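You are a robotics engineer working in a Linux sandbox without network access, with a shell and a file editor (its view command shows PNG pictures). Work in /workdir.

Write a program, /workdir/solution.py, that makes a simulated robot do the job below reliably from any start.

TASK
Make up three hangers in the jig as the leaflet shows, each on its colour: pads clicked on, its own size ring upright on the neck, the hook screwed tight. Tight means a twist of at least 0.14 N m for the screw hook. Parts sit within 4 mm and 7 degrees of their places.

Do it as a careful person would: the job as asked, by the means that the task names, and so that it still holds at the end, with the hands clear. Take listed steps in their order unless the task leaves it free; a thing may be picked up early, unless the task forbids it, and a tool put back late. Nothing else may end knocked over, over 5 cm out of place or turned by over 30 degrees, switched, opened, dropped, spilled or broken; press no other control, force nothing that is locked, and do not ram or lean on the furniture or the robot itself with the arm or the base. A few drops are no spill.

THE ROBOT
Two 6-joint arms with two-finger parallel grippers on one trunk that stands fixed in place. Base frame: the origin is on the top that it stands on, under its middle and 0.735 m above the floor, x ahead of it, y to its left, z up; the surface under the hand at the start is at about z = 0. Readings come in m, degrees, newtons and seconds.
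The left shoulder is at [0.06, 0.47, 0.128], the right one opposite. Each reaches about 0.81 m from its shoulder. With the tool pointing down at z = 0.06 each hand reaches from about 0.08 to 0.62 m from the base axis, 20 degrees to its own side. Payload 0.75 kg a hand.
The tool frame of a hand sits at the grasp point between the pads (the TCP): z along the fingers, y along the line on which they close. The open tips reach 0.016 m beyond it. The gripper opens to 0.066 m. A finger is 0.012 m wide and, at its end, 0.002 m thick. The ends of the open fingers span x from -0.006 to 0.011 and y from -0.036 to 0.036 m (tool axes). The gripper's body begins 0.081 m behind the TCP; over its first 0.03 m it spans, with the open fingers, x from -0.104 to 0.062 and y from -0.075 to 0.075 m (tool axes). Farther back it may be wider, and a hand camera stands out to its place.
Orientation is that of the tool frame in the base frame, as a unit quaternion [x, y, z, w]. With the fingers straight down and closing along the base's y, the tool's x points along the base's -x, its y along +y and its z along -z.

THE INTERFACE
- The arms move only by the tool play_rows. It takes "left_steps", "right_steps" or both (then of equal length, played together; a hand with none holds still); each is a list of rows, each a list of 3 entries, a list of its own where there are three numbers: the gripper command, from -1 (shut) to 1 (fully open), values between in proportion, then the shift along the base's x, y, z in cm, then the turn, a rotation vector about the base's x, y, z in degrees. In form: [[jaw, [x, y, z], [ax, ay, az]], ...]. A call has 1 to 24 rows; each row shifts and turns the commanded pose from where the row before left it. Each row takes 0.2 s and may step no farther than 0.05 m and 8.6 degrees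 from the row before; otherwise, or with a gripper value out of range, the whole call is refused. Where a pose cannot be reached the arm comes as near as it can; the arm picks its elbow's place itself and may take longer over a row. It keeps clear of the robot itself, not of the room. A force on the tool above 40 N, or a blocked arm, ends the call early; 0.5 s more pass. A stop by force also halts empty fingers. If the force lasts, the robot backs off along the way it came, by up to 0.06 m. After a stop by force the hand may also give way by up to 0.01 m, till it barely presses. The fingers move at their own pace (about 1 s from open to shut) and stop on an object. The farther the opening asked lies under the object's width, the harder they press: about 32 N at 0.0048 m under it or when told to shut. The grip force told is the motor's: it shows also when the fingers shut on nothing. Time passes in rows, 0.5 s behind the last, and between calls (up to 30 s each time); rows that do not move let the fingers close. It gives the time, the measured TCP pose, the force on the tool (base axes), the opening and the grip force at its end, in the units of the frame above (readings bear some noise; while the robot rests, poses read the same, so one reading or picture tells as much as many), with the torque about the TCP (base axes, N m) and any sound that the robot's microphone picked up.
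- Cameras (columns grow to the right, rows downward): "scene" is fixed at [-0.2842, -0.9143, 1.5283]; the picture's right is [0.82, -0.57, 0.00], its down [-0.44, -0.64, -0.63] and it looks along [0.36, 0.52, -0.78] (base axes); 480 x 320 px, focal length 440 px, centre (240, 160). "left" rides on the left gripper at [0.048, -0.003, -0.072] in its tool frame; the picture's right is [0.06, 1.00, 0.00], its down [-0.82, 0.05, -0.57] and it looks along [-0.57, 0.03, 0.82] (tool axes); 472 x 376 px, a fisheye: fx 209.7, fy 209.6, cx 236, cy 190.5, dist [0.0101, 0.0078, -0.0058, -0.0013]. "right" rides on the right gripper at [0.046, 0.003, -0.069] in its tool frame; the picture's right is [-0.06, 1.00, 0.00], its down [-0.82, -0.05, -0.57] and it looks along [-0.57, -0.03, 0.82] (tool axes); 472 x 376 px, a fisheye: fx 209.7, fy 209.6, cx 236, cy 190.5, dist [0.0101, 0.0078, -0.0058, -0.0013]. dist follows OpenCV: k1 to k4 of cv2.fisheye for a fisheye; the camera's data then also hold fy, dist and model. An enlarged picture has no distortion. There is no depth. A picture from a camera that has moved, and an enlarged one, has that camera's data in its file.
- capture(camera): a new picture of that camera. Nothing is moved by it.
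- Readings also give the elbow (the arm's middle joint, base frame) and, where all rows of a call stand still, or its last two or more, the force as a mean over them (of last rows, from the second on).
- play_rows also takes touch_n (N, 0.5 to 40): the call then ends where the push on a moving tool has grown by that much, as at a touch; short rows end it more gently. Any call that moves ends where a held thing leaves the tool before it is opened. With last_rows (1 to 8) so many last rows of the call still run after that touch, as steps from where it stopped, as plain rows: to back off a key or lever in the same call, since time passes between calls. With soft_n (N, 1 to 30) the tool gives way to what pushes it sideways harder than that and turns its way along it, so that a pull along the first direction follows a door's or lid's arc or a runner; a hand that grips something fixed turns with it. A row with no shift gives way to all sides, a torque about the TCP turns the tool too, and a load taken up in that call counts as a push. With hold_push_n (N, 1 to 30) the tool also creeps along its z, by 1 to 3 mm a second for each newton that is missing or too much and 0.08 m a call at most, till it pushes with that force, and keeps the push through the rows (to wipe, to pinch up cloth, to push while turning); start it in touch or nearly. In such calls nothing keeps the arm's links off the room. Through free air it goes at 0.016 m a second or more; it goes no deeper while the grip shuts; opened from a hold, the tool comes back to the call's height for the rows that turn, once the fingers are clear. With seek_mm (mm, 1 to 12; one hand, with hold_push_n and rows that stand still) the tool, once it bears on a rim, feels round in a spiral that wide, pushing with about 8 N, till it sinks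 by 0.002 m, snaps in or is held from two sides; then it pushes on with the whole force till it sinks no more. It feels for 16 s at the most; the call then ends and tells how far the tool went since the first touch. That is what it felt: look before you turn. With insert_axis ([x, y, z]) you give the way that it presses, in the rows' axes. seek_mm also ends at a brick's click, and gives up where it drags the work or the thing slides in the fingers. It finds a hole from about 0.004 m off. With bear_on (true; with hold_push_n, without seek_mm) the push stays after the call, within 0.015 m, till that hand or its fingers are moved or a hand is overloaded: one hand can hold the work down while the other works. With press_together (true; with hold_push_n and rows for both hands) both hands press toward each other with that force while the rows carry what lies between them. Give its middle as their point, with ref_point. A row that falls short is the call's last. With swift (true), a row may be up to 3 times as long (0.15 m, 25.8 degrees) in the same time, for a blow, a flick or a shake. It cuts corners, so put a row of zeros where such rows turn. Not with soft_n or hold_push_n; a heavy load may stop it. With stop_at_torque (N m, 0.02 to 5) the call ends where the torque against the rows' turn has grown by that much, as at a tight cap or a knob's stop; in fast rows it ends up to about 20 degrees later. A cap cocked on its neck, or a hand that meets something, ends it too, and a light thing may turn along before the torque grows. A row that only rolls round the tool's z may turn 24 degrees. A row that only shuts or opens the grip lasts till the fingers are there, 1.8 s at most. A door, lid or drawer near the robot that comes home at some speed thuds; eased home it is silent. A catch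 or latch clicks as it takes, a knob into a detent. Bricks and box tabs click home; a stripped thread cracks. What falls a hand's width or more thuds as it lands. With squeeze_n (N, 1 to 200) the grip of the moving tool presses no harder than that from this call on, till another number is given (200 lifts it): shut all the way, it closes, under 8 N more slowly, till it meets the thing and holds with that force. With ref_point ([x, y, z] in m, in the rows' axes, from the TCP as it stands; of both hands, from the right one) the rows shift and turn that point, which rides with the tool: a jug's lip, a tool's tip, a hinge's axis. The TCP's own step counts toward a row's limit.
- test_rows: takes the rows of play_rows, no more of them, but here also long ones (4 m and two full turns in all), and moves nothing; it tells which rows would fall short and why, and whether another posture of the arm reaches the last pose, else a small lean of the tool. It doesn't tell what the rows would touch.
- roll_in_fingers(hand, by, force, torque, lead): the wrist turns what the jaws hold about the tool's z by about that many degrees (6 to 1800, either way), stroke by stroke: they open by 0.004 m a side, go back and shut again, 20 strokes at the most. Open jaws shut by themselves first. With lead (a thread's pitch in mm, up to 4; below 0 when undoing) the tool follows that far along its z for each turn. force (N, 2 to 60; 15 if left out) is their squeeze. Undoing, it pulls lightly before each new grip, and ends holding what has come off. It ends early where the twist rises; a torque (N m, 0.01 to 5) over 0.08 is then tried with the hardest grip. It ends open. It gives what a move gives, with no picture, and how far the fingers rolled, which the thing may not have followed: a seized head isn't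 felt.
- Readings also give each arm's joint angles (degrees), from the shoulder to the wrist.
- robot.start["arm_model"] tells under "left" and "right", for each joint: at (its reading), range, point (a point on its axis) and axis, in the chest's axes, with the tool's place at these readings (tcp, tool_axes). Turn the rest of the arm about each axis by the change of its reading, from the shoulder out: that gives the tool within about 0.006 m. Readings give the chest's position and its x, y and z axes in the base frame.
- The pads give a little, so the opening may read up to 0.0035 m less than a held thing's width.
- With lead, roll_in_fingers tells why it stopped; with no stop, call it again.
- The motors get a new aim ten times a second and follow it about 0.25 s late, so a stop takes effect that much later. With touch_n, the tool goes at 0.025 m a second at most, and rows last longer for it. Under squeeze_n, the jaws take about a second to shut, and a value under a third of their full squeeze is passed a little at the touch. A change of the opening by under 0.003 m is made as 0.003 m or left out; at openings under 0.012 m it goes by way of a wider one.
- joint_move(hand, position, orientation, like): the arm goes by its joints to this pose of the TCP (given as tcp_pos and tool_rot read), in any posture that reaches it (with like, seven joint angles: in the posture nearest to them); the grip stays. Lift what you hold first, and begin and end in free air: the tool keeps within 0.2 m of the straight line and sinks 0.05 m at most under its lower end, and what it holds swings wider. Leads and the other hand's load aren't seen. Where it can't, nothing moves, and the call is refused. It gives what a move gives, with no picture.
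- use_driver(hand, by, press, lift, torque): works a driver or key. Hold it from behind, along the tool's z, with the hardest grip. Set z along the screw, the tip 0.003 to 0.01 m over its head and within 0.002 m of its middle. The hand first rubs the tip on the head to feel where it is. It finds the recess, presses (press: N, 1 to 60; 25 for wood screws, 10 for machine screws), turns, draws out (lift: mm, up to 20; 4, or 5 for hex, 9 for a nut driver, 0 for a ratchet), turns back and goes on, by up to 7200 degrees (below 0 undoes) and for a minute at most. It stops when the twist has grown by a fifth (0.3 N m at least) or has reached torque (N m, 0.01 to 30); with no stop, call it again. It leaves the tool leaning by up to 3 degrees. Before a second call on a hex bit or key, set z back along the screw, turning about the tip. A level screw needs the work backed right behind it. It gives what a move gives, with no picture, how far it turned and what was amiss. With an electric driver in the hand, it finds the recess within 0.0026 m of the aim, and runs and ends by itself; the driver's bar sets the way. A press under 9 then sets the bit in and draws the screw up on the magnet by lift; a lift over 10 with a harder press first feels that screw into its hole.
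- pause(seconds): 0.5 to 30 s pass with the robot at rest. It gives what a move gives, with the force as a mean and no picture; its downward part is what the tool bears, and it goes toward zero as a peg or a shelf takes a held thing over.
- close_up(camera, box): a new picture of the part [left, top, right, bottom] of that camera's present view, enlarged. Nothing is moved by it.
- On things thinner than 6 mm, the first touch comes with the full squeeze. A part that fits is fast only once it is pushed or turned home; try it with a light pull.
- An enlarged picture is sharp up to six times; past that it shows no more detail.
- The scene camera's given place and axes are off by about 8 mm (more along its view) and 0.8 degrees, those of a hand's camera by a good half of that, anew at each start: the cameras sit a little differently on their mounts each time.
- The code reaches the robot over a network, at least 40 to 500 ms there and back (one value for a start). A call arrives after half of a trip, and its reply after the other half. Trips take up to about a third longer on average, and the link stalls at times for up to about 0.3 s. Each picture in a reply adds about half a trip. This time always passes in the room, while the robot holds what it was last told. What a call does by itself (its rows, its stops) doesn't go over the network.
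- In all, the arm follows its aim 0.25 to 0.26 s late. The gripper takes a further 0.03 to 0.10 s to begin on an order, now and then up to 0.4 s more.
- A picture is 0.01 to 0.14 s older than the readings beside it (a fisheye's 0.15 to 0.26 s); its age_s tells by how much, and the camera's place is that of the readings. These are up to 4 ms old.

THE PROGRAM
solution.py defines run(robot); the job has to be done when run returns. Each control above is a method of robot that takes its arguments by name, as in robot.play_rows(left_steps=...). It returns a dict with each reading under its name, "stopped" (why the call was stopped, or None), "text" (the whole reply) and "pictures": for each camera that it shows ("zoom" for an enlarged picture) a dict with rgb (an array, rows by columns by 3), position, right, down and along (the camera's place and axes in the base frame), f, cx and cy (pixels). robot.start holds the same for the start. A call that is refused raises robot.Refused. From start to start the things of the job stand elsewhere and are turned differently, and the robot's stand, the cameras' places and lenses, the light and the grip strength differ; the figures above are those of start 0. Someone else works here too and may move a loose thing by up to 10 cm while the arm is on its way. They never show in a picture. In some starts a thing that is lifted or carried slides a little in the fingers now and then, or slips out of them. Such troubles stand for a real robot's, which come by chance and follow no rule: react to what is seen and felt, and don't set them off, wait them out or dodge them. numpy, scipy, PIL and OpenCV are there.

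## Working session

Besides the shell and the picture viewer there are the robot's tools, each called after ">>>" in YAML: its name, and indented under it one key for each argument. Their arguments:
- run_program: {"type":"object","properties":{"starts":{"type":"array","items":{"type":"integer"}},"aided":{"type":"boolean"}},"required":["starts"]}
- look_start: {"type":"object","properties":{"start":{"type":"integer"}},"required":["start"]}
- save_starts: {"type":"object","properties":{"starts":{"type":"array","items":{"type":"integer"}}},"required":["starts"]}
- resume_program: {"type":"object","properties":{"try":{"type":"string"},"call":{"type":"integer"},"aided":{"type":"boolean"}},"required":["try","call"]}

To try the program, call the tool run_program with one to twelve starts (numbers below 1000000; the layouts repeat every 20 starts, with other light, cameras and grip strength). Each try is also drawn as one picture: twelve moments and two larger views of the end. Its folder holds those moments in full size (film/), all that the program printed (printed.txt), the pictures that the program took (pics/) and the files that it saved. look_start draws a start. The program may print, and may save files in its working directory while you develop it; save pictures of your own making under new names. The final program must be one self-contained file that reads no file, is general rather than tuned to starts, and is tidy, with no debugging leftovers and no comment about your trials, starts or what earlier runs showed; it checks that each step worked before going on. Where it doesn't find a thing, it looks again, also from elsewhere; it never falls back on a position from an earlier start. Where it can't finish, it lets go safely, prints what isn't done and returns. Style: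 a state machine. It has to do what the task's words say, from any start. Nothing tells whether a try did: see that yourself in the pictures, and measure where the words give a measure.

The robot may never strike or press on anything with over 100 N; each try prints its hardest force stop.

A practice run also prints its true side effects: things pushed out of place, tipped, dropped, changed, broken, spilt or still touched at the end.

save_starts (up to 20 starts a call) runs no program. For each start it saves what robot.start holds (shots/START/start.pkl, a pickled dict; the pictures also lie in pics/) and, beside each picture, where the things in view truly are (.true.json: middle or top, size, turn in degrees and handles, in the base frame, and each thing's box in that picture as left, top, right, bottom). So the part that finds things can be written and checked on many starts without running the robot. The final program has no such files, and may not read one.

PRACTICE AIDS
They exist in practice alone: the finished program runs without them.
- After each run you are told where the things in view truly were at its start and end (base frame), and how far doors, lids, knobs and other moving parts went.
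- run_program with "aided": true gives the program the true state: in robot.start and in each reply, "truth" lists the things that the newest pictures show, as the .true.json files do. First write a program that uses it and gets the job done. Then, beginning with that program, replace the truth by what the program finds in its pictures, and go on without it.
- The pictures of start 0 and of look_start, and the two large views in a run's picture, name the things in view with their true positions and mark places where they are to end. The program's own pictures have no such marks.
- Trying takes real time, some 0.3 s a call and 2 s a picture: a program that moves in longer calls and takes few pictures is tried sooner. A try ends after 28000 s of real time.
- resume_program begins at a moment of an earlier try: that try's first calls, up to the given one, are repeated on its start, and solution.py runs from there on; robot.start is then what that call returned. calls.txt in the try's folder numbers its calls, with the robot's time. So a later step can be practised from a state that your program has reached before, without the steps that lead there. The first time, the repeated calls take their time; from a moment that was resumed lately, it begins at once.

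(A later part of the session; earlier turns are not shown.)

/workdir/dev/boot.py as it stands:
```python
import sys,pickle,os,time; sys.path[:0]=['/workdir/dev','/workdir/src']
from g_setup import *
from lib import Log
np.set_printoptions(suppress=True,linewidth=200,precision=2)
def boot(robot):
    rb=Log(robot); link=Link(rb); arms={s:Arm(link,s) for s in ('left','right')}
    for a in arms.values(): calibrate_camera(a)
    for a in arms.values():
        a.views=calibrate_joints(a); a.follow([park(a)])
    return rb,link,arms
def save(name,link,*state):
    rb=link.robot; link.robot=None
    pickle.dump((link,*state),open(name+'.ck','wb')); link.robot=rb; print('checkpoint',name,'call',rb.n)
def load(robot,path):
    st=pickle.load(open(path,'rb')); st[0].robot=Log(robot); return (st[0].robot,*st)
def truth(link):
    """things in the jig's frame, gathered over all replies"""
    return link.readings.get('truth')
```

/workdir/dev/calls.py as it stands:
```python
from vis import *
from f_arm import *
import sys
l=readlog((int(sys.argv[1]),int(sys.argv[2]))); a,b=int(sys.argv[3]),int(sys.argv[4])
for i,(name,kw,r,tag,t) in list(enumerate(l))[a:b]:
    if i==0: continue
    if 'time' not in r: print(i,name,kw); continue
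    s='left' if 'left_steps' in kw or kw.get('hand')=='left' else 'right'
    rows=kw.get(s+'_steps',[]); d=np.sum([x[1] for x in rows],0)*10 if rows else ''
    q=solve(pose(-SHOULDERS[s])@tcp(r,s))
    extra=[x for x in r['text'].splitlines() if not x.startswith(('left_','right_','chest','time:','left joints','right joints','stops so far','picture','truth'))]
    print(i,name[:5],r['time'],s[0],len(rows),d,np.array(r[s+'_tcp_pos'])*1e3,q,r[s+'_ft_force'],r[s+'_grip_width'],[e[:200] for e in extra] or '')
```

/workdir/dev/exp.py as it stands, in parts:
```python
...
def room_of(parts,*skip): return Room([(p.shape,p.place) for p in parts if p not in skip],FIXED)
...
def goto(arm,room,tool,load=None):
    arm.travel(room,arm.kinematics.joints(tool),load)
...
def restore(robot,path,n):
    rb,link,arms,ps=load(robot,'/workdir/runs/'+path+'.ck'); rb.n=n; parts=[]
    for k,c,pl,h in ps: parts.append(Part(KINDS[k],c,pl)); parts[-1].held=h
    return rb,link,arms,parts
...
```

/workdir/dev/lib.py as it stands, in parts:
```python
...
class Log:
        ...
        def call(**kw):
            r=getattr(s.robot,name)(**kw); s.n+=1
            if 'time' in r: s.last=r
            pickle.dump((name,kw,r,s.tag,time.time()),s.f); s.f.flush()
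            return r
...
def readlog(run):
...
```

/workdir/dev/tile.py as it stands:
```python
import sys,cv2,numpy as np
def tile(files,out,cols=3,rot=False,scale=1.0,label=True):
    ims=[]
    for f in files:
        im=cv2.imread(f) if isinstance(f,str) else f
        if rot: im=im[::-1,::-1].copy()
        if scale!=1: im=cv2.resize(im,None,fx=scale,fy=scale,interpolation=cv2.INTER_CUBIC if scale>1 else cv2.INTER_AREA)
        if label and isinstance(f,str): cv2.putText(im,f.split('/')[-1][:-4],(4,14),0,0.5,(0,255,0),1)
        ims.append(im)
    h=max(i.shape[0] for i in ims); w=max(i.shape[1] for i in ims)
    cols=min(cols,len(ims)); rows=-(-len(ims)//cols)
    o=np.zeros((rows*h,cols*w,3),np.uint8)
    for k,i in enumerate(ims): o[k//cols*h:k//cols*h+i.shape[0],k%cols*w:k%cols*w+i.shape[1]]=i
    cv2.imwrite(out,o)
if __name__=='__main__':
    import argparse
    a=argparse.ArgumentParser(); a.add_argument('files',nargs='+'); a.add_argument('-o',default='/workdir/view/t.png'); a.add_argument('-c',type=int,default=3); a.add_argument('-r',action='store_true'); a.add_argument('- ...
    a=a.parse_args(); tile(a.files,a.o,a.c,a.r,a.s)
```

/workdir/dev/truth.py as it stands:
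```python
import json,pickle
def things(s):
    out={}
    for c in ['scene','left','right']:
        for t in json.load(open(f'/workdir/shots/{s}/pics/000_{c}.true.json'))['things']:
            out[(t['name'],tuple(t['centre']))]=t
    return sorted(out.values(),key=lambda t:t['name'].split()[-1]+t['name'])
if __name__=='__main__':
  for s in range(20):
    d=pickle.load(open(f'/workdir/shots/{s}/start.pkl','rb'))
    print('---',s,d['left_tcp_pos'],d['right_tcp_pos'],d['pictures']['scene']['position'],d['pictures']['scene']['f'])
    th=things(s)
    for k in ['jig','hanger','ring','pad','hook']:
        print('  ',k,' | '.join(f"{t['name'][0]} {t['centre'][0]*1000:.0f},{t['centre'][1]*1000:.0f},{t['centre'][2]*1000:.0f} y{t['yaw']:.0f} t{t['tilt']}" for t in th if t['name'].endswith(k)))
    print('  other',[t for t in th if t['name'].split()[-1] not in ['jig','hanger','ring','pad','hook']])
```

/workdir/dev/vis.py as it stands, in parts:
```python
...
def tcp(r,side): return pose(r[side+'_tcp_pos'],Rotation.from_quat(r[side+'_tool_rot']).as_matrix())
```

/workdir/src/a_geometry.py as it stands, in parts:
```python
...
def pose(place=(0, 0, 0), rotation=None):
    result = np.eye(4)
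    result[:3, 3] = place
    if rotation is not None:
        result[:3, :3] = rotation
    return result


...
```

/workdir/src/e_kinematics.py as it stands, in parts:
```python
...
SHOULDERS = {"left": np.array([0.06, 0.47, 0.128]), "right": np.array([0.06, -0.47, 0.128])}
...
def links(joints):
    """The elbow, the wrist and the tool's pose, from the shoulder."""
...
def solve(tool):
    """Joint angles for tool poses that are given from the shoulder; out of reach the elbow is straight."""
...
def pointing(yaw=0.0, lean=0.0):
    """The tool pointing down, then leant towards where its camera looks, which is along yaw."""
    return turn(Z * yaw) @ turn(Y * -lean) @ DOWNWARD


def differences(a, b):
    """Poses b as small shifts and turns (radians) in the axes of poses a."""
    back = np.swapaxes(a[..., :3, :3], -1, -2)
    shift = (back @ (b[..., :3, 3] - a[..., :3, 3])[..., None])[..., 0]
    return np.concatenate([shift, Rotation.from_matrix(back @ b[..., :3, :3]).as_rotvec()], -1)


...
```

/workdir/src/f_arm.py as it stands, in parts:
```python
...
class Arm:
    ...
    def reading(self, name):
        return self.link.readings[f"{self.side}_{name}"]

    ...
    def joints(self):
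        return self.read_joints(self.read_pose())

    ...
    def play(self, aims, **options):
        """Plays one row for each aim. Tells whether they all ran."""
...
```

>>> resume_program:
  try: "012_start15"
  call: 110

```text
start 15: the program ran to its end; ended at 259 s after 89 calls; force stops 0; side effects: none; picture: runs/013_start15/film.png
truly, at the start (base frame, m): yellow hanger middle [0.37, 0.267, 0.055], turned 0.0 degrees; yellow size ring middle [0.544, -0.257, 0.014], turned -134.0 degrees; red hanger middle [0.37, 0.329, 0.055], turned 0.0 degrees; red size ring middle [0.511, -0.064, 0.019], turned -35.0 degrees; blue hanger middle [0.316, 0.175, 0.055], turned -6.0 degrees; blue size ring middle [0.355, -0.457, 0.008], turned -109.0 degrees; screw hook middle [0.254, -0.324, 0.018], turned -75.0 degrees; shoulder pad middle [0.255, -0.22, 0.022], turned -90.0 degrees; shoulder pad middle [0.211, -0.104, 0.022], turned 104.0 degrees; screw hook middle [0.485, -0.293, 0.056], turned -55.0 degrees; shoulder pad middle [0.195, -0.282, 0.017], turned -123.0 degrees; shoulder pad middle [0.45, -0.374, 0.022], turned 89.0 degrees; screw hook middle [0.322, -0.21, 0.018], turned 146.0 degrees; shoulder pad middle [0.25, -0.417, 0.022], turned 76.0 degrees; shoulder pad middle [0.365, -0.366, 0.022], turned -15.0 degrees; hanger jig middle [0.37, -0.01, 0.027], turned -90.0 degrees
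truly, at the end (base frame, m): yellow hanger middle [0.29, -0.009, 0.075], turned -90.0 degrees; yellow size ring middle [0.544, -0.257, 0.014], turned -134.0 degrees; red hanger middle [0.37, -0.01, 0.075], turned 90.0 degrees; red size ring middle [0.417, 0.127, 0.043], turned 4.0 degrees; blue hanger middle [0.451, -0.009, 0.075], turned 90.0 degrees; blue size ring middle [0.355, -0.457, 0.008], turned -109.0 degrees; screw hook middle [0.254, -0.324, 0.018], turned -75.0 degrees; shoulder pad middle [0.255, -0.22, 0.022], turned -90.0 degrees; shoulder pad middle [0.211, -0.104, 0.022], turned 104.0 degrees; screw hook middle [0.29, -0.009, 0.156], turned 20.0 degrees; shoulder pad middle [0.195, -0.282, 0.017], turned -123.0 degrees; shoulder pad middle [0.45, -0.374, 0.022], turned 89.0 degrees; screw hook middle [0.322, -0.21, 0.018], turned 146.0 degrees; shoulder pad middle [0.25, -0.417, 0.022], turned 76.0 degrees; shoulder pad middle [0.365, -0.366, 0.022], turned -15.0 degrees; hanger jig middle [0.37, -0.01, 0.027], turned -90.0 degrees
6] [-0.1  0.1  0.1] F [-0.1, 0.6, 3.4] T [-0.12, 0.1, 0.0] w 0.0242  []
0.0008465910180158384
   settled [-0.5  0.4 18.3] [-0.   0.3 -0. ] F [4.5, 7.8, 0.5] T [-0.14, 0.05, -0.01] w 0.0242  []
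   in [-0.4  1.4 18. ] [0.4 0.8 0. ] F [4.2, 7.4, 4.3] T [-0.18, -0.07, 0.01] w 0.0242  []
   creep [-0.7 -0.5 19.4] [-0.4  0.1  0.1] F [1.3, 1.9, 2.2] T [-0.15, 0.02, 0.01] w 0.0242  []
0.00029545541396587815
   settled [-0.4 -0.  19. ] [ 1.3 -0.8 -0.1] F [4.3, 7.1, -1.0] T [0.03, 0.01, -0.01] w 0.0242  []
   in [-0.3  0.8 17.7] [ 1.9 -0.5 -0.2] F [4.4, 6.3, 4.1] T [-0.14, 0.08, -0.03] w 0.0242  []
   creep [-0.4  0.1 19.4] [-0.   0.3 -0. ] F [1.1, 1.6, 2.8] T [-0.17, 0.0, -0.01] w 0.0242  []
0.0016187260089790877
   settled [-1.5 -0.3 19.9] [ 0.1 -0.1 -0.1] F [1.5, 1.5, 2.6] T [-0.11, 0.06, -0.02] w 0.0242  []
   in [-1.1  3.9 17.9] [ 0.5  0.5 -0.2] F [3.2, 3.6, 13.0] T [-0.23, 0.06, -0.03] w 0.0242  []
   in [-1.   2.7 18. ] [-0.6  0.1  0.3] F [-4.8, -7.0, 2.4] T [0.01, -0.14, 0.01] w 0.0242  []
   home [-0.9  9.7 18.1] [ 1.2  1.1 -0.4] F [1.8, 0.7, 17.5] T [-0.25, 0.14, 0.01] w 0.0242  []
ring_done True share 0.11 207 [  2.8   6.8 119.1] [  5.3  -1.3 -88.8]
[-7.1  3.1 16.1] [4.1 2.2 1.7]
choice 5.240781712678025 3.4150471983704236 8 21
hook_pre True share 0.43 263 [ 114.4 -283.3   25.5] [ -0.8   0.2 -56. ]
 off [0.9 1.1 0.9] [-0.2 -0.1 -0.2]
 settled 2.941434259521264 [-2.2 -1.7 -0.4] [ 0.4 -0.2 -0.1]
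 width 0.0185 26.8
hook_held share 0.49 162 change [-0.3  1.4 -0.5] [3.7 0.6 0.6] w 0.0183
 bearings True
hook_over share 0.52 168 change [-0.  -1.1  0.7] [-0.1  0.1  8.3] w 0.0183
0.0007590679421375138
   over [-0.5 -0.1 14.4] [-0.5 -0.1 -0.1] F [0.1, 1.9, -2.9] T [0.05, -0.08, -0.08] w 0.0183  []
checkpoint hook call 189
   10 [ 0.6  0.2 12.8] [-0.  -0.5 -0.6] F [4.0, 4.7, 0.3] T [-0.13, 0.02, 0.09] w 0.0183  []
   7 [ 1.5 -0.2 12.8] [ 0.1 -1.5 -0.6] F [4.5, 3.8, 1.9] T [-0.15, 0.04, 0.13] w 0.0183  []
   4 [ 0.2 -0.2  7.1] [ 0.2 -1.8 -1.2] F [3.3, 3.0, 2.5] T [-0.17, 0.11, 0.14] w 0.018  []
   1 [ 2.6 -1.7  7. ] [ 0.2 -0.7 -0.1] F [-3.8, -6.1, 7.0] T [0.1, 0.01, -0.15] w 0.018  []
   -2 [ 4.1 -2.4  7. ] [ 0.7 -0.5 -0.8] F [0.6, -4.6, 11.6] T [-0.15, 0.04, 0.13] w 0.018  []
hook_in share 0.58 159 change [-0.3 -0.1 -0.1] [-0.9  2.7 -9.2] w 0.018
    [ 3.9 -2.5  7. ] [ -0.2   2.2 -10. ] F [0.6, -4.6, 11.6] T [-0.15, 0.04, 0.13] w 0.018  []
hook_done True share 0.72 255 [-80.    0.  125.1] [-0.3 -0.4 17.2]
[0.1 0.4 6.6] [ -0.4  -0.3 -12.7]
checkpoint stands call 199
```

```bash
cd /workdir/dev && head -c 1500 ../runs/013_start15/printed.txt; python3 tile.py ../runs/013_start15/v*.png -c 5 -s .68; python3 calls.py 13 15 1 30
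```

```text
choice 3.02761261923551 2.5982631651954167 12 371
ring_pre True share 0.94 193 [141.  -54.1  11.3] [  0.1   0.  -35.2]
 off [-0.5  3.3 -0.4] [-0.   0.   0.4]
 settled 3.0037860862210874 [-0.7  2.9 -0.3] [ 0.  -0.2  0.3]
 width 0.0246 27.0
ring_held share 0.11 176 change [ 0.5 -0.2 -0.3] [ 0.9 -1.8 -1.5] w 0.0246
 bearings True
ring_over share 0.14 185 change [0.7 0.5 1. ] [ 2.8 -3.5 -2.7] w 0.0246
   over [ 2.5  1.6 20.9] [-0.5 -0.4  0.2] F [5.6, 9.3, 1.2] T [-0.18, 0.0, 0.0] w 0.0242  []
   creep [ 0.8 -0.  19.1] [-0.8  0.1  0.1] F [6.6, 8.9, 0.9] T [-0.17, 0.02, -0.03] w 0.0242  []
0.0025702216108342483
   settled [ 1.7 -1.7 19.2] [-0.8  0.4  0.2] F [2.6, 4.5, 0.1] T [-0.07, 0.12, -0.02] w 0.0242  []
   in [-0.7  2.9 18. ] [0.3 1.4 0.2] F [4.5, 5.9, 6.2] T [-0.19, 0.08, -0.03] w 0.0242  []
   creep [-1.4 -0.9 18.6] [-0.1  0.1  0.1] F [-0.1, 0.6, 3.4] T [-0.12, 0.1, 0.0] w 0.0242  []
0.0008465910180158384
   settled [-0.5  0.4 18.3] [-0.   0.3 -0. ] F [4.5, 7.8, 0.5] T [-0.14, 0.05, -0.01] w 0.0242  []
   in [-0.4  1.4 18. ] [0.4 0.8 0. ] F [4.2, 7.4, 4.3] T [-0.18, -0.07, 0.01] w 0.0242  []
   creep [-0.7 -0.5 19.4] [-0.4  0.1  0.1] F [1.3, 1.9, 2.2] T [-0.15, 0.02, 0.01] w 0.0242  []
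0.00029545541396587815
   settled [-0.4 -0.  19. ] [ 1.3 -0.8 -0.1] F [4.3, 7.1, -1.0] T [0.03, 0.01, -0.01] w 0.0242  []
   in [-0.3  0.8 17.7] [ 1.9 -0.5 -0.2] F [4.4, 6.3, 4.1] T [-0.14, 0.08, -0.03] w 0.0242  []
   creep [-0.4  0.1 19.4] [-0.   0.3 -0. ] F [1.1, 1.6, 2.8] T [-0.17, 0.0, -01 play_ 160.0 r 19 [ 242.19  419.36 -197.17] [502.3 -81.9  67.7] [ 38.24  44.31  53.31   9.43  71.48 145.38] [-7.1, -5.4, 0.0] 0.0409 
2 capture {'camera': 'right'}
3 close_up {'camera': 'right', 'box': [213, 104, 275, 166]}
4 play_ 161.8 r 4 [  6.31   4.95 -26.58] [510.5 -78.2  42.5] [ 38.17  47.26  52.72   9.15  68.56 145.54] [-4.2, -3.7, 1.2] 0.0409 
5 play_ 163.3 r 5 [ -0.19   2.75 -13.05] [512.1 -75.9  29.9] [ 38.23  48.84  52.16   9.29  67.73 145.83] [-8.6, -8.1, 0.6] 0.0407 
6 play_ 164.4 r 2 [-3.2   0.43 -0.5 ] [512.  -75.9  29.9] [ 38.27  48.82  52.19   9.16  67.72 145.91] [-5.3, -5.2, 1.8] 0.0407 
7 play_ 165.4 r 2 [-2.04  1.87 -0.06] [511.8 -75.8  29.9] [ 38.34  48.9   52.     9.    67.93 146.11] [-5.3, -6.5, 0.6] 0.0403 
8 play_ 166.4 r 2 [-2.25  0.81 -0.83] [511.7 -75.9  29.8] [ 38.29  48.98  51.87   9.15  68.12 145.88] [2.2, -0.6, 1.8] 0.0403 
9 play_ 167.4 r 2 [-1.91  1.23 -0.11] [511.7 -75.9  29.8] [ 38.29  48.98  51.87   9.15  68.12 145.88] [9.2, 4.5, 6.3] 0.0403 
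10 play_ 168.6 r 2 [0. 0. 0.] [505.2 -71.1  27.7] [ 39.    48.9   52.41   9.27  67.97 145.52] [0.4, -0.7, 2.3] 0.0246 
11 play_ 170.0 r 4 [ 2.8   1.02 45.03] [502.  -70.7  50.8] [ 39.18  48.14  49.27   9.15  72.82 146.48] [0.1, 0.8, -2.7] 0.0246 
12 close_up {'camera': 'right', 'box': [208, 128, 291, 212]}
13 play_ 175.6 r 24 [-86.54  28.5  162.79] [422.5 -35.7 224.1] [50.07 28.19 53.19  0.22 76.6  -2.39] [7.9, 9.7, 3.6] 0.0246 
14 play_ 181.0 r 24 [-63.38  27.62 -93.13] [356.7 -11.2 147.4] [  59.78   32.44   58.87   -7.47   78.7  -137.56] [1.3, 0.6, 1.6] 0.0246 
15 capture {'camera': 'right'}
16 close_up {'camera': 'right', 'box': [208, 129, 292, 212]}
17 play_ 182.3 r 2 [ 8.78 -4.34  6.49] [367.2 -15.4 139.3] [  56.65   31.31   62.32   -1.98   74.1  -142.  ] [5.6, 9.3, 1.2] 0.0242 
18 play_ 183.3 r 2 [-2.34  2.17 -2.11] [365.7 -13.8 137.6] [  56.67   31.24   62.8    -1.43   73.41 -141.96] [6.6, 8.9, 0.9] 0.0242 
19 play_ 184.3 r 2 [-0.04 -0.03 -0.23] [364.7 -14.2 136.8] [  56.67   30.79   63.76   -1.24   72.58 -142.32] [6.0, 8.2, 0.7] 0.0242 
20 play_ 185.3 r 2 [2.   1.41 0.98] [365.2 -14.4 137.1] [  56.73   30.75   63.79   -1.56   72.52 -141.75] [-0.3, -0.4, -1.5] 0.0242 
21 play_ 186.3 r 2 [0.05 0.65 0.16] [365.7 -12.1 137.7] [  56.69   30.73   63.8    -1.2    71.86 -142.21] [2.1, 3.1, -0.3] 0.0242 
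22 play_ 187.5 r 2 [-1.28 -2.63 -0.86] [364.  -14.8 137.7] [  56.71   30.69   63.74   -1.28   72.86 -141.94] [2.6, 4.5, 0.1] 0.0242 
23 play_ 188.5 r 2 [ 1.5   1.68 -8.42] [368.3 -12.7 136.3] [  56.58   30.55   64.46   -1.66   70.82 -141.97] [4.5, 5.9, 6.2] 0.0242 
24 play_ 189.5 r 2 [-4.5   8.18 12.98] [358.6  -5.5 151.9] [  58.03   31.05   60.54   -2.2    74.94 -141.25] [-4.4, -7.8, -2.3] 0.0242 
25 play_ 190.7 r 3 [  4.8   -7.66 -14.1 ] [364.8 -11.1 141.7] [  57.18   31.24   62.1    -2.22   73.68 -141.44] [-0.4, 1.1, 2.5] 0.0242 
26 play_ 191.7 r 2 [ 0.48 -1.31 -4.2 ] [364.7 -11.6 137. ] [  57.16   31.33   62.82   -2.23   73.03 -141.31] [-0.1, 0.6, 3.4] 0.0242 
27 play_ 192.7 r 2 [ 0.11 -2.06 -0.34] [364.9 -12.8 136.4] [  57.22   31.33   62.9    -2.65   73.21 -141.17] [-2.3, -2.4, 2.2] 0.0242 
28 play_ 193.7 r 2 [-0.29  1.24 12.93] [365.6 -13.5 136.4] [  57.08   31.22   63.11   -2.54   73.03 -141.33] [1.2, 5.4, -0.3] 0.0242 
29 play_ 194.7 r 2 [0.29 0.32 0.95] [366.  -13.5 136.4] [  56.96   31.07   63.39   -2.29   72.64 -141.38] [2.8, 4.3, -0.4] 0.0242 
```

View /workdir/view/t.png

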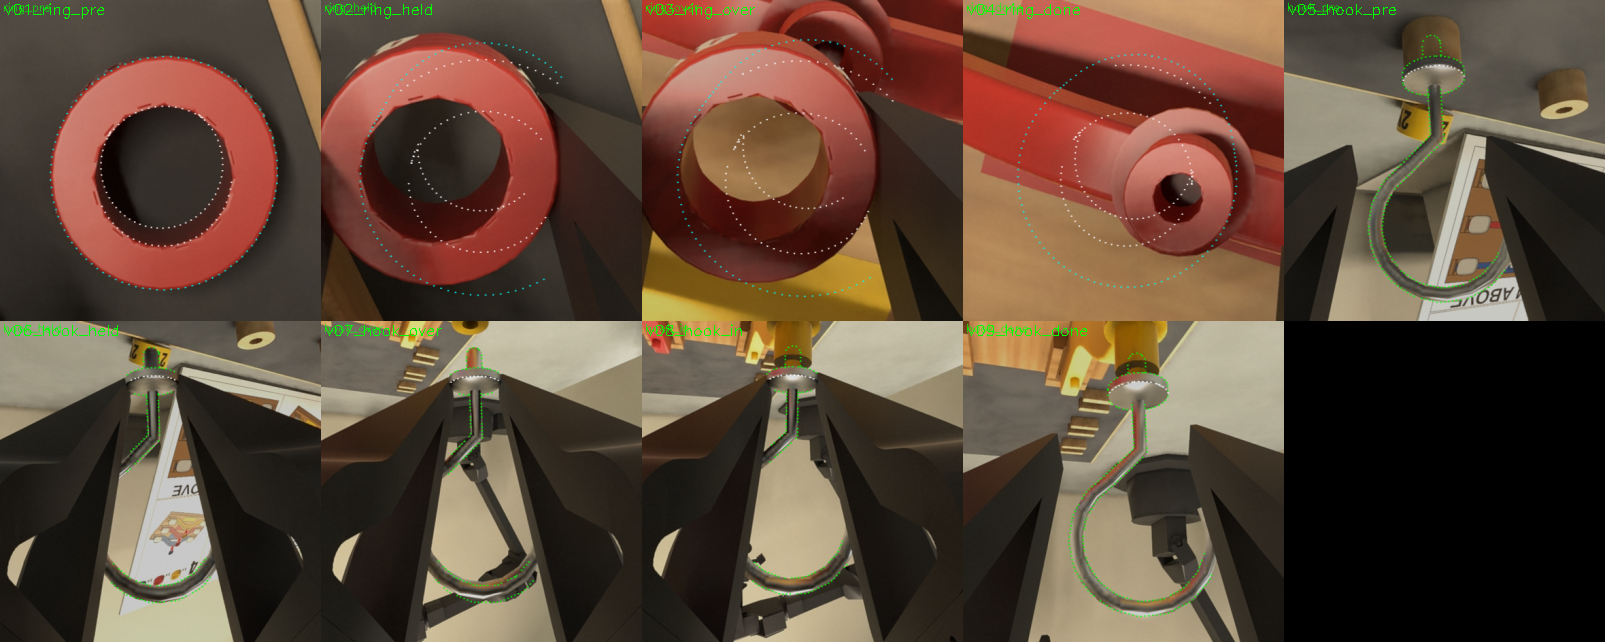

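```bash
cd /workdir/dev && cat > t22.py <<'E'
from vis import *
from f_arm import *
l=readlog((13,15)); R=[]
for i,(name,kw,r,tag,_) in enumerate(l):
    if 'time' not in r: continue
    q=joints('right',r); T=pose(-SHOULDERS['right'])@tcp(r,'right'); F=links(q)[2]
    J=differences(F,links(q+np.eye(6)*.01)[2]).T*100; e=differences(F,T)
    W=np.r_[[1e4]*3,[1/np.radians(.05)]*3]
    dq=np.linalg.lstsq(np.vstack([J*W[:,None],np.eye(6)/.03]),np.r_[e*W,np.zeros(6)],rcond=None)[0]
    res=e-J@dq; R.append(np.r_[dq,res[:3]*1e3,np.degrees(res[3:]),solve(T)-q])
    if 4<=i<=36 and name=='play_rows':
        rows=kw['right_steps']; print(i,q,np.sum([x[1] for x in rows],0)*10,np.sum([x[2] for x in rows],0))
print(np.std(R,0).round(3).tolist()); print(np.mean(R,0).round(3).tolist())
E
python3 t22.py
```

```text
4 [ 38.2  47.2  52.8   9.2  68.4 145.4] [  6.31   4.95 -26.58] [-0.06 -0.46 -0.5 ]
5 [ 38.2  48.8  52.3   9.3  67.6 145.9] [ -0.19   2.75 -13.05] [-0.04  0.33 -0.11]
6 [ 38.3  48.8  52.2   9.1  67.6 146. ] [-3.2   0.43 -0.5 ] [-0.47  0.37  0.56]
7 [ 38.3  48.9  52.    9.1  67.9 146. ] [-2.04  1.87 -0.06] [0.04 0.07 0.64]
8 [ 38.3  48.9  52.    9.1  67.9 146. ] [-2.25  0.81 -0.83] [-0.09  0.29  0.28]
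9 [ 38.3  48.9  52.1   9.1  67.9 145.9] [-1.91  1.23 -0.11] [-0.08  0.15  0.25]
10 [ 39.   48.9  52.4   9.2  68.  145.5] [0. 0. 0.] [0. 0. 0.]
11 [ 39.2  48.1  49.3   9.1  72.8 146.4] [ 2.8   1.02 45.03] [ 0.69 -1.16 -0.51]
13 [50.1 28.1 53.3  0.3 76.5 -2.5] [-86.54  28.5  162.79] [-35.03 -66.85 145.1 ]
14 [  59.8   32.4   59.    -7.5   78.6 -137.6] [-63.38  27.62 -93.13] [-54.89 -39.57 130.49]
17 [  56.7   31.3   62.4   -2.    74.  -142. ] [ 8.78 -4.34  6.49] [5.45 2.1  1.64]
18 [  56.7   31.2   62.8   -1.4   73.3 -142.1] [-2.34  2.17 -2.11] [0.77 0.56 0.14]
19 [  56.7   30.7   63.9   -1.2   72.4 -142.4] [-0.04 -0.03 -0.23] [ 0.04 -0.06  0.11]
20 [  56.7   30.7   63.9   -1.5   72.4 -141.9] [2.   1.41 0.98] [ 0.53 -0.52 -0.46]
21 [  56.7   30.7   63.9   -1.2   71.8 -142.3] [0.05 0.65 0.16] [ 0.14 -0.09  0.33]
22 [  56.7   30.7   63.8   -1.3   72.8 -142. ] [-1.28 -2.63 -0.86] [-0.73  0.44 -0.27]
23 [  56.6   30.6   64.5   -1.7   70.8 -142. ] [ 1.5   1.68 -8.42] [ 0.63 -0.53  0.01]
24 [  58.1   31.    60.6   -2.2   74.8 -141.2] [-4.5   8.18 12.98] [-1.23 -0.07  0.58]
25 [  57.2   31.2   62.1   -2.2   73.7 -141.5] [  4.8   -7.66 -14.1 ] [-0.97  0.52 -0.63]
26 [  57.2   31.3   62.9   -2.2   73.  -141.3] [ 0.48 -1.31 -4.2 ] [-0.13  0.11 -0.29]
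27 [  57.2   31.3   63.    -2.7   73.2 -141.2] [ 0.11 -2.06 -0.34] [-0.58  0.   -0.2 ]
28 [  57.1   31.3   63.    -2.6   73.1 -141.3] [-0.29  1.24 12.93] [ 1.76 -0.6   0.26]
29 [  57.    31.1   63.4   -2.4   72.6 -141.4] [0.29 0.32 0.95] [ 0.23 -0.05 -0.02]
30 [  57.    31.1   63.4   -2.2   72.4 -141.4] [-0.33  0.81  1.1 ] [0.31 0.01 0.13]
31 [  56.9   30.6   64.3   -2.1   71.3 -141.5] [-0.59 -0.71 -8.5 ] [-0.11  0.09  0.06]
32 [  58.1   30.8   61.    -2.4   74.5 -141.5] [-4.24  9.25 12.99] [-0.51 -0.25  0.85]
33 [  57.    31.    62.4   -2.4   73.6 -141.4] [  5.77  -9.73 -15.05] [-1.16  0.82 -1.1 ]
34 [  57.    31.3   62.7   -1.9   73.2 -141.5] [-1.03  0.83 -4.82] [ 0.14  0.38 -0.04]
35 [  56.9   31.3   62.9   -1.9   73.  -141.7] [ 0.42 -0.41 -0.24] [-0.12 -0.14  0.05]
36 [  57.7   31.3   63.    -2.2   73.  -141.4] [-7.74  4.58 14.72] [ 1.19 -1.13  0.87]
[0.029, 0.022, 0.021, 0.015, 0.016, 0.013, 0.046, 0.043, 0.039, 0.044, 0.039, 0.037, 0.04, 0.045, 0.084, 0.189, 0.084, 0.179]
[-0.003, 0.002, 0.003, 0.01, 0.009, 0.008, -0.001, -0.002, -0.003, -0.004, -0.034, 0.023, -0.009, 0.023, -0.029, 0.086, 0.055, -0.04]
```

```bash
cd /workdir && cat > solution.py <<'E'
import sys; sys.path.insert(0,'/workdir/dev')
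from exp import *
from lib import joints
def run(robot):
    rb,link,arms,parts=restore(robot,'012_start15/hangers',110); L,R=arms['left'],arms['right']
    T=pose((0,0,.16),pointing(60,8)); goto(R,room_of(parts),T)
    def show(tag,r):
        print(tag,joints('right',r),np.round((np.array(r['right_tcp_pos'])-p0)*1e3,1))
    p0=np.array(R.reading('tcp_pos')); show('start',link.readings)
    def rows(*ds): return rb.play_rows(right_steps=[[1,[x/10 for x in d],[0,0,0]] for d in ds])
    for k in range(3): show('zero',rows((0,0,0)))
    for k in range(5): show('tiny',rows((0,0,1e-3*(-1)**k)))
    for k in range(12): show('down.5',rows((0,0,-.5)))
    for k in range(6):
        rows((0,0,10),(0,0,10)); show('again',rows(*[(0,0,-4)]*5))
    for k in range(4):
        rows((0,0,10),(0,0,10)); show('again+rest',rows(*[(0,0,-4)]*5,(0,0,0),(0,0,0),(0,0,0)))
    for k in range(4):
        rows((0,0,10),(0,0,10)); show('slow',rows(*[(0,0,-4)]*4,*[(0,0,-.4)]*10))
    for k in range(12): show('x.5',rows((.5,0,0)))
    for k in range(12): show('-x.5',rows((-.5,0,0)))
E
```

```text
(no output)
```

>>> resume_program:
  try: "012_start15"
  call: 110

```text
start 15: the program ran to its end; ended at 241 s after 73 calls; force stops 0; side effects: none; picture: runs/014_start15/film.png
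truly, at the start (base frame, m): yellow hanger middle [0.37, 0.267, 0.055], turned 0.0 degrees; yellow size ring middle [0.544, -0.257, 0.014], turned -134.0 degrees; red hanger middle [0.37, 0.329, 0.055], turned 0.0 degrees; red size ring middle [0.511, -0.064, 0.019], turned -35.0 degrees; blue hanger middle [0.316, 0.175, 0.055], turned -6.0 degrees; blue size ring middle [0.355, -0.457, 0.008], turned -109.0 degrees; screw hook middle [0.254, -0.324, 0.018], turned -75.0 degrees; shoulder pad middle [0.255, -0.22, 0.022], turned -90.0 degrees; shoulder pad middle [0.211, -0.104, 0.022], turned 104.0 degrees; screw hook middle [0.485, -0.293, 0.056], turned -55.0 degrees; shoulder pad middle [0.195, -0.282, 0.017], turned -123.0 degrees; shoulder pad middle [0.45, -0.374, 0.022], turned 89.0 degrees; screw hook middle [0.322, -0.21, 0.018], turned 146.0 degrees; shoulder pad middle [0.25, -0.417, 0.022], turned 76.0 degrees; shoulder pad middle [0.365, -0.366, 0.022], turned -15.0 degrees; hanger jig middle [0.37, -0.01, 0.027], turned -90.0 degrees
truly, at the end (base frame, m): yellow hanger middle [0.29, -0.01, 0.075], turned -90.0 degrees; red hanger middle [0.37, -0.011, 0.075], turned 90.0 degrees; red size ring middle [0.511, -0.064, 0.019], turned -35.0 degrees; blue hanger middle [0.451, -0.009, 0.075], turned 90.0 degrees; blue size ring middle [0.355, -0.457, 0.008], turned -109.0 degrees; screw hook middle [0.254, -0.324, 0.018], turned -75.0 degrees; shoulder pad middle [0.255, -0.22, 0.022], turned -90.0 degrees; shoulder pad middle [0.211, -0.104, 0.022], turned 104.0 degrees; screw hook middle [0.485, -0.293, 0.056], turned -55.0 degrees; shoulder pad middle [0.195, -0.282, 0.017], turned -123.0 degrees; shoulder pad middle [0.45, -0.374, 0.022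], turned 89.0 degrees; screw hook middle [0.322, -0.21, 0.018], turned 146.0 degrees; shoulder pad middle [0.25, -0.417, 0.022], turned 76.0 degrees; shoulder pad middle [0.365, -0.366, 0.022], turned -15.0 degrees; hanger jig middle [0.37, -0.01, 0.027], turned -90.0 degrees; black work board middle [0.37, -0.01, 0.013], turned -90.0 degrees
.4 88.4 -5.1] [ 1.5  1.8 -3. ]
down.5 [55.4 38.  46.9  1.4 88.4 -5.1] [ 1.5  1.7 -3.2]
down.5 [55.4 38.  46.9  1.4 88.4 -5.1] [ 1.5  1.7 -3.4]
down.5 [55.4 38.  47.   1.4 88.2 -5.1] [ 2.   2.2 -3.7]
down.5 [55.4 38.  47.4  1.4 88.  -5.1] [ 1.7  1.5 -6.1]
down.5 [55.4 38.  47.4  1.4 88.  -5. ] [ 1.6  1.5 -6.3]
down.5 [55.4 38.  47.5  1.4 87.8 -5. ] [ 1.9  1.8 -6.6]
again [55.3 38.3 47.8  1.4 87.7 -5. ] [  1.7   1.7 -10.5]
again [55.3 38.3 47.4  1.4 87.8 -5. ] [ 2.2  2.1 -8.9]
again [55.3 38.4 47.7  1.4 87.8 -5. ] [  2.4   1.  -10.8]
again [55.3 38.4 47.5  1.5 87.9 -5. ] [  2.2   1.3 -10.3]
again [55.3 38.4 48.   1.5 87.6 -5. ] [  1.8   0.9 -12.5]
again [55.3 38.4 47.8  1.5 87.7 -5. ] [  2.1   1.3 -11.6]
again+rest [55.3 38.4 48.2  1.5 87.5 -5. ] [  1.9   0.8 -13.5]
again+rest [55.3 38.4 47.3  1.3 88.1 -5. ] [ 2.5  1.2 -8.5]
again+rest [55.3 38.5 47.3  1.2 88.1 -5. ] [  2.6   1.3 -10.3]
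again+rest [55.4 38.5 47.4  1.2 88.  -5. ] [  2.4   1.5 -10.4]
slow [55.4 38.5 47.1  1.2 88.1 -5. ] [ 2.6  2.  -8.8]
slow [55.4 38.5 47.1  1.2 88.2 -5. ] [ 2.3  1.7 -9.1]
slow [55.4 38.5 47.2  1.2 88.1 -5. ] [ 2.2  1.8 -9.6]
slow [55.4 38.7 47.5  1.2 87.9 -5. ] [  2.3   1.6 -12.9]
x.5 [55.4 38.7 47.5  1.2 87.9 -5. ] [  2.3   1.6 -12.9]
x.5 [55.4 38.7 47.5  1.2 87.9 -5. ] [  2.4   1.7 -12.9]
x.5 [55.4 38.7 47.4  1.2 87.9 -5. ] [  2.4   1.7 -12.8]
x.5 [55.4 38.7 47.4  1.2 88.  -5. ] [  2.4   1.7 -12.6]
x.5 [55.4 38.7 47.4  1.2 88.  -5. ] [  2.5   1.7 -12.4]
x.5 [55.3 38.7 47.2  1.2 88.1 -5.1] [  3.3   1.  -12. ]
x.5 [55.3 38.7 47.2  1.2 88.1 -5.1] [  3.3   1.  -11.8]
x.5 [55.3 38.7 47.2  1.2 88.1 -5.1] [  3.4   1.  -11.7]
x.5 [55.3 38.7 47.2  1.2 88.1 -5.1] [  3.5   1.1 -11.5]
x.5 [55.1 38.7 47.1  1.2 88.1 -5.2] [  4.6   0.4 -11.1]
x.5 [55.1 38.8 46.5  1.2 88.4 -5.3] [ 5.   0.9 -8.3]
x.5 [55.1 38.8 46.5  1.2 88.4 -5.3] [ 5.1  1.  -8.2]
-x.5 [55.1 38.8 46.4  1.2 88.4 -5.3] [ 5.1  1.  -8.2]
-x.5 [55.1 38.8 46.4  1.2 88.4 -5.3] [ 5.2  1.  -8.2]
-x.5 [55.1 38.8 46.4  1.2 88.4 -5.3] [ 5.2  1.1 -8.2]
-x.5 [55.1 38.8 46.4  1.2 88.4 -5.3] [ 5.2  1.1 -8.2]
-x.5 [55.1 38.8 46.4  1.2 88.4 -5.3] [ 5.3  1.2 -8.3]
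-x.5 [55.1 38.8 46.4  1.2 88.4 -5.3] [ 5.3  1.1 -8.4]
-x.5 [55.1 38.8 46.5  1.2 88.4 -5.3] [ 5.2  1.1 -8.5]
-x.5 [55.1 38.8 46.7  1.2 88.4 -5.3] [ 5.   0.8 -9.8]
-x.5 [55.2 38.8 46.7  1.2 88.4 -5.2] [ 4.3  1.2 -9.7]
-x.5 [55.2 38.8 46.7  1.2 88.4 -5.2] [ 4.3  1.1 -9.8]
-x.5 [55.2 38.8 47.3  1.2 88.1 -5.2] [  3.9   0.6 -12.5]
-x.5 [55.3 38.7 47.8  1.2 87.8 -5.1] [  2.7   0.7 -14.9]
```

```bash
cd /workdir && head -n 22 runs/014_start15/printed.txt
```

```text
start [55.4 37.9 46.5  1.4 89.4 -5.1] [0. 0. 0.]
zero [55.4 37.9 46.4  1.4 89.4 -5.1] [0.1 0.1 0. ]
zero [55.4 37.9 46.4  1.4 89.4 -5.1] [0.2 0.1 0.1]
zero [55.4 37.9 46.4  1.4 89.4 -5.1] [0.3 0.2 0.1]
tiny [55.4 37.9 46.3  1.4 89.4 -5.1] [0.4 0.3 0.1]
tiny [55.4 38.  46.3  1.4 89.4 -5.1] [0.5 0.4 0.1]
tiny [55.4 38.  46.3  1.4 89.4 -5.1] [0.5 0.4 0.1]
tiny [55.4 38.  46.3  1.4 89.4 -5.1] [0.6 0.6 0.2]
tiny [55.4 38.  46.3  1.4 89.4 -5.1] [0.7 0.6 0.2]
down.5 [55.4 38.  46.3  1.4 89.2 -5.1] [1.1 1.1 0.2]
down.5 [55.4 38.  46.3  1.4 89.1 -5.1] [1.3 1.3 0. ]
down.5 [55.4 38.  46.3  1.4 89.1 -5.1] [ 1.3  1.3 -0.1]
down.5 [55.4 38.  46.7  1.4 88.6 -5.1] [ 1.3  1.7 -2.2]
down.5 [55.4 38.  46.7  1.4 88.6 -5.1] [ 1.3  1.7 -2.4]
down.5 [55.4 38.  46.9  1.4 88.4 -5.1] [ 1.5  1.8 -3. ]
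down.5 [55.4 38.  46.9  1.4 88.4 -5.1] [ 1.5  1.7 -3.2]
down.5 [55.4 38.  46.9  1.4 88.4 -5.1] [ 1.5  1.7 -3.4]
down.5 [55.4 38.  47.   1.4 88.2 -5.1] [ 2.   2.2 -3.7]
down.5 [55.4 38.  47.4  1.4 88.  -5.1] [ 1.7  1.5 -6.1]
down.5 [55.4 38.  47.4  1.4 88.  -5. ] [ 1.6  1.5 -6.3]
down.5 [55.4 38.  47.5  1.4 87.8 -5. ] [ 1.9  1.8 -6.6]
again [55.3 38.3 47.8  1.4 87.7 -5. ] [  1.7   1.7 -10.5]
```

```bash
cd /workdir && cat > solution.py <<'E'
import sys; sys.path.insert(0,'/workdir/dev')
from exp import *
from lib import joints
def run(robot):
    rb,link,arms,parts=restore(robot,'012_start15/hangers',110); L,R=arms['left'],arms['right']
    T=pose((0,0,.16),pointing(60,8)); goto(R,room_of(parts),T)
    q0=R.aim.copy(); E=np.eye(6)
    def q(): return joints('right',link.readings)
    def series(tag,fn,n):
        out=[]
        for k in range(n): fn(k); out.append(np.r_[q()-q0,(np.array(R.reading('tcp_pos'))-p0)*1e3])
        out=np.array(out); print(tag)
        for j in range(9):
            if np.ptp(out[:,j])>(0.11 if j<6 else .3): print('   ','q1 q2 q3 q4 q5 q6 x y z'.split()[j],' '.join('%.1f'%v for v in out[:,j]))
    p0=np.array(R.reading('tcp_pos'))
    series('q6 ramp .1',lambda k:R.play([q0+E[5]*.1*k]),14)
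    series('q5 ramp .1',lambda k:R.play([q0+E[4]*.1*k]),14)
    series('q3 ramp .1',lambda k:R.play([q0+E[2]*.1*k]),16)
    up=q0-E[2]*4+E[4]*4
    series('line',lambda k:(R.play([up]),R.play(list(np.linspace(up,q0,6)[1:]))),7)
    series('one row',lambda k:(R.play([up]),R.play([q0])),7)
    series('roll end',lambda k:(R.play([up]),R.play(list(np.linspace(up,q0,6)[1:]+E[5]*4)+[q0])),7)
    series('joint_move',lambda k:(R.play([up]),setattr(R,'aim',q0),link.call('joint_move',hand='right',position=(links(q0)[2][:3,3]+SHOULDERS['right']).tolist(),orientation=Rotation.from_matrix(links(q0)[2][:3,:3]).as_quat().tolist())),7)
E
```

```text
(no output)
```

>>> resume_program:
  try: "012_start15"
  call: 110

```text
start 15: the program ran to its end; ended at 254 s after 101 calls; force stops 0; side effects: none; picture: runs/015_start15/film.png
truly, at the start (base frame, m): yellow hanger middle [0.37, 0.267, 0.055], turned 0.0 degrees; yellow size ring middle [0.544, -0.257, 0.014], turned -134.0 degrees; red hanger middle [0.37, 0.329, 0.055], turned 0.0 degrees; red size ring middle [0.511, -0.064, 0.019], turned -35.0 degrees; blue hanger middle [0.316, 0.175, 0.055], turned -6.0 degrees; blue size ring middle [0.355, -0.457, 0.008], turned -109.0 degrees; screw hook middle [0.254, -0.324, 0.018], turned -75.0 degrees; shoulder pad middle [0.255, -0.22, 0.022], turned -90.0 degrees; shoulder pad middle [0.211, -0.104, 0.022], turned 104.0 degrees; screw hook middle [0.485, -0.293, 0.056], turned -55.0 degrees; shoulder pad middle [0.195, -0.282, 0.017], turned -123.0 degrees; shoulder pad middle [0.45, -0.374, 0.022], turned 89.0 degrees; screw hook middle [0.322, -0.21, 0.018], turned 146.0 degrees; shoulder pad middle [0.25, -0.417, 0.022], turned 76.0 degrees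; shoulder pad middle [0.365, -0.366, 0.022], turned -15.0 degrees; hanger jig middle [0.37, -0.01, 0.027], turned -90.0 degrees
truly, at the end (base frame, m): yellow hanger middle [0.29, -0.01, 0.075], turned -90.0 degrees; red hanger middle [0.37, -0.011, 0.075], turned 90.0 degrees; red size ring middle [0.511, -0.064, 0.019], turned -35.0 degrees; blue hanger middle [0.451, -0.009, 0.075], turned 90.0 degrees; blue size ring middle [0.355, -0.457, 0.008], turned -109.0 degrees; screw hook middle [0.254, -0.324, 0.018], turned -75.0 degrees; shoulder pad middle [0.255, -0.22, 0.022], turned -90.0 degrees; shoulder pad middle [0.211, -0.104, 0.022], turned 104.0 degrees; screw hook middle [0.485, -0.293, 0.056], turned -55.0 degrees; shoulder pad middle [0.195, -0.282, 0.017], turned -123.0 degrees; shoulder pad middle [0.45, -0.374, 0.022], turned 89.0 degrees; screw hook middle [0.322, -0.21, 0.018], turned 146.0 degrees; shoulder pad middle [0.25, -0.417, 0.022], turned 76.0 degrees; shoulder pad middle [0.365, -0.366, 0.022], turned -15.0 degrees; hanger jig middle [0.37, -0.01, 0.027], turned -90.0 degrees; black work board middle [0.37, -0.01, 0.013], turned -90.0 degrees
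q6 ramp .1
    q3 0.4 0.4 0.4 0.3 0.3 0.3 0.3 0.5 0.5 0.5 0.5 0.5 0.8 0.9
    q4 0.1 0.1 0.1 0.1 0.1 -0.3 -0.3 -0.3 -0.3 -0.3 -0.3 -0.3 -0.3 -0.2
    q5 0.3 0.3 0.3 0.3 0.3 0.3 0.3 -0.2 -0.2 -0.2 0.0 0.0 -0.3 -0.3
    q6 -0.0 -0.0 -0.0 -0.0 -0.0 0.5 0.5 0.9 0.9 0.9 0.9 0.9 1.2 1.2
    x 0.1 0.1 0.3 0.4 0.4 1.0 1.0 1.7 1.7 1.6 1.1 1.1 1.5 1.4
    y 0.1 0.1 0.3 0.4 0.5 0.4 0.5 1.3 1.3 1.3 0.8 0.9 0.7 0.7
    z 0.0 0.0 0.0 0.0 0.0 0.3 0.3 -1.4 -1.4 -1.5 -1.3 -1.3 -3.2 -3.3
q5 ramp .1
    q3 0.9 0.9 0.9 0.9 0.9 0.9 0.9 0.8 0.8 0.8 0.9 1.0 1.0 0.8
    q4 0.0 0.0 0.0 0.0 0.0 0.0 0.0 0.0 0.1 0.1 0.1 -0.2 -0.2 -0.1
    q5 -0.5 -0.5 0.0 0.0 0.0 0.0 0.4 0.6 0.6 0.6 0.5 1.0 1.0 1.2
    x 0.7 0.7 -0.3 -0.2 -0.2 -0.2 -0.9 -1.1 -1.1 -0.5 -0.6 -1.1 -1.1 -1.3
    y 1.5 1.5 0.3 0.3 0.3 0.2 -0.6 -1.0 -0.9 -1.4 -1.8 -3.5 -3.6 -3.5
    z -3.4 -3.5 -3.6 -3.5 -3.5 -3.6 -4.0 -3.8 -3.6 -3.6 -4.0 -4.6 -4.5 -3.9
q3 ramp .1
    q3 0.8 0.8 0.8 1.2 1.2 1.2 1.2 1.3 1.7 1.7 1.6 1.6 2.0 2.1 2.1 2.1
    q5 0.4 0.0 0.0 -0.4 0.0 0.0 0.0 -0.2 -0.3 -0.1 0.1 0.1 -0.3 -0.4 -0.2 -0.1
    x 0.5 1.1 1.1 1.3 0.4 0.4 0.5 0.6 0.2 -0.4 -0.7 -0.8 -0.5 -0.5 -0.9 -1.1
    y -1.4 -0.2 -0.2 0.0 -1.2 -1.1 -1.1 -1.0 -1.3 -2.0 -2.3 -2.3 -2.3 -2.4 -2.8 -3.0
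    z -3.4 -3.1 -3.1 -5.3 -5.6 -5.5 -5.5 -6.3 -7.9 -8.4 -7.7 -7.7 -9.8 -9.9 -10.3 -10.3
line
    q1 -0.0 -0.0 -0.0 0.1 0.1 0.2 0.2
    q3 0.1 0.1 0.7 0.9 0.5 0.0 0.8
    q5 0.0 0.0 -0.2 -0.4 -0.2 0.1 -0.3
    x 1.4 1.5 1.1 0.9 1.1 0.6 0.2
    y 1.9 2.0 1.0 1.1 1.6 2.4 1.6
    z 0.4 0.0 -3.1 -3.8 -1.9 0.8 -2.9
one row
    q3 0.5 0.9 0.5 0.1 0.2 0.5 0.9
    q5 -0.1 -0.5 -0.2 0.1 0.2 0.0 -0.2
    x 0.5 0.4 0.5 0.4 0.5 0.4 -0.1
    y 2.0 2.0 2.1 2.1 1.8 1.8 1.3
    z -1.3 -3.4 -1.4 0.7 0.2 -1.1 -3.3
roll end
    q3 0.0 0.1 0.0 0.0 -0.2 -0.3 -0.4
    q4 -0.1 -0.1 -0.2 -0.2 -0.1 0.0 -0.1
    q5 0.2 0.2 0.3 0.4 0.5 0.5 0.6
    q6 0.4 0.5 0.6 0.5 0.5 0.4 0.4
    x 0.6 0.4 0.7 0.3 0.7 0.5 0.7
    y 2.0 1.7 1.7 1.5 1.7 2.1 1.7
    z 1.4 0.8 1.0 0.8 1.6 2.3 2.4
joint_move
    q3 -0.1 -0.1 -0.4 0.0 -0.3 0.0 -0.1
    q4 -0.1 -0.1 0.1 0.1 0.1 0.1 0.1
    q5 0.4 0.4 0.5 0.3 0.5 0.3 0.4
    q6 0.3 0.3 -0.1 -0.1 -0.1 -0.1 -0.2
    x 1.4 1.4 1.2 1.1 1.5 1.5 1.4
    y 1.3 1.3 2.0 1.6 1.7 1.4 1.5
    z 0.7 0.5 1.8 0.0 1.8 0.0 0.4
```

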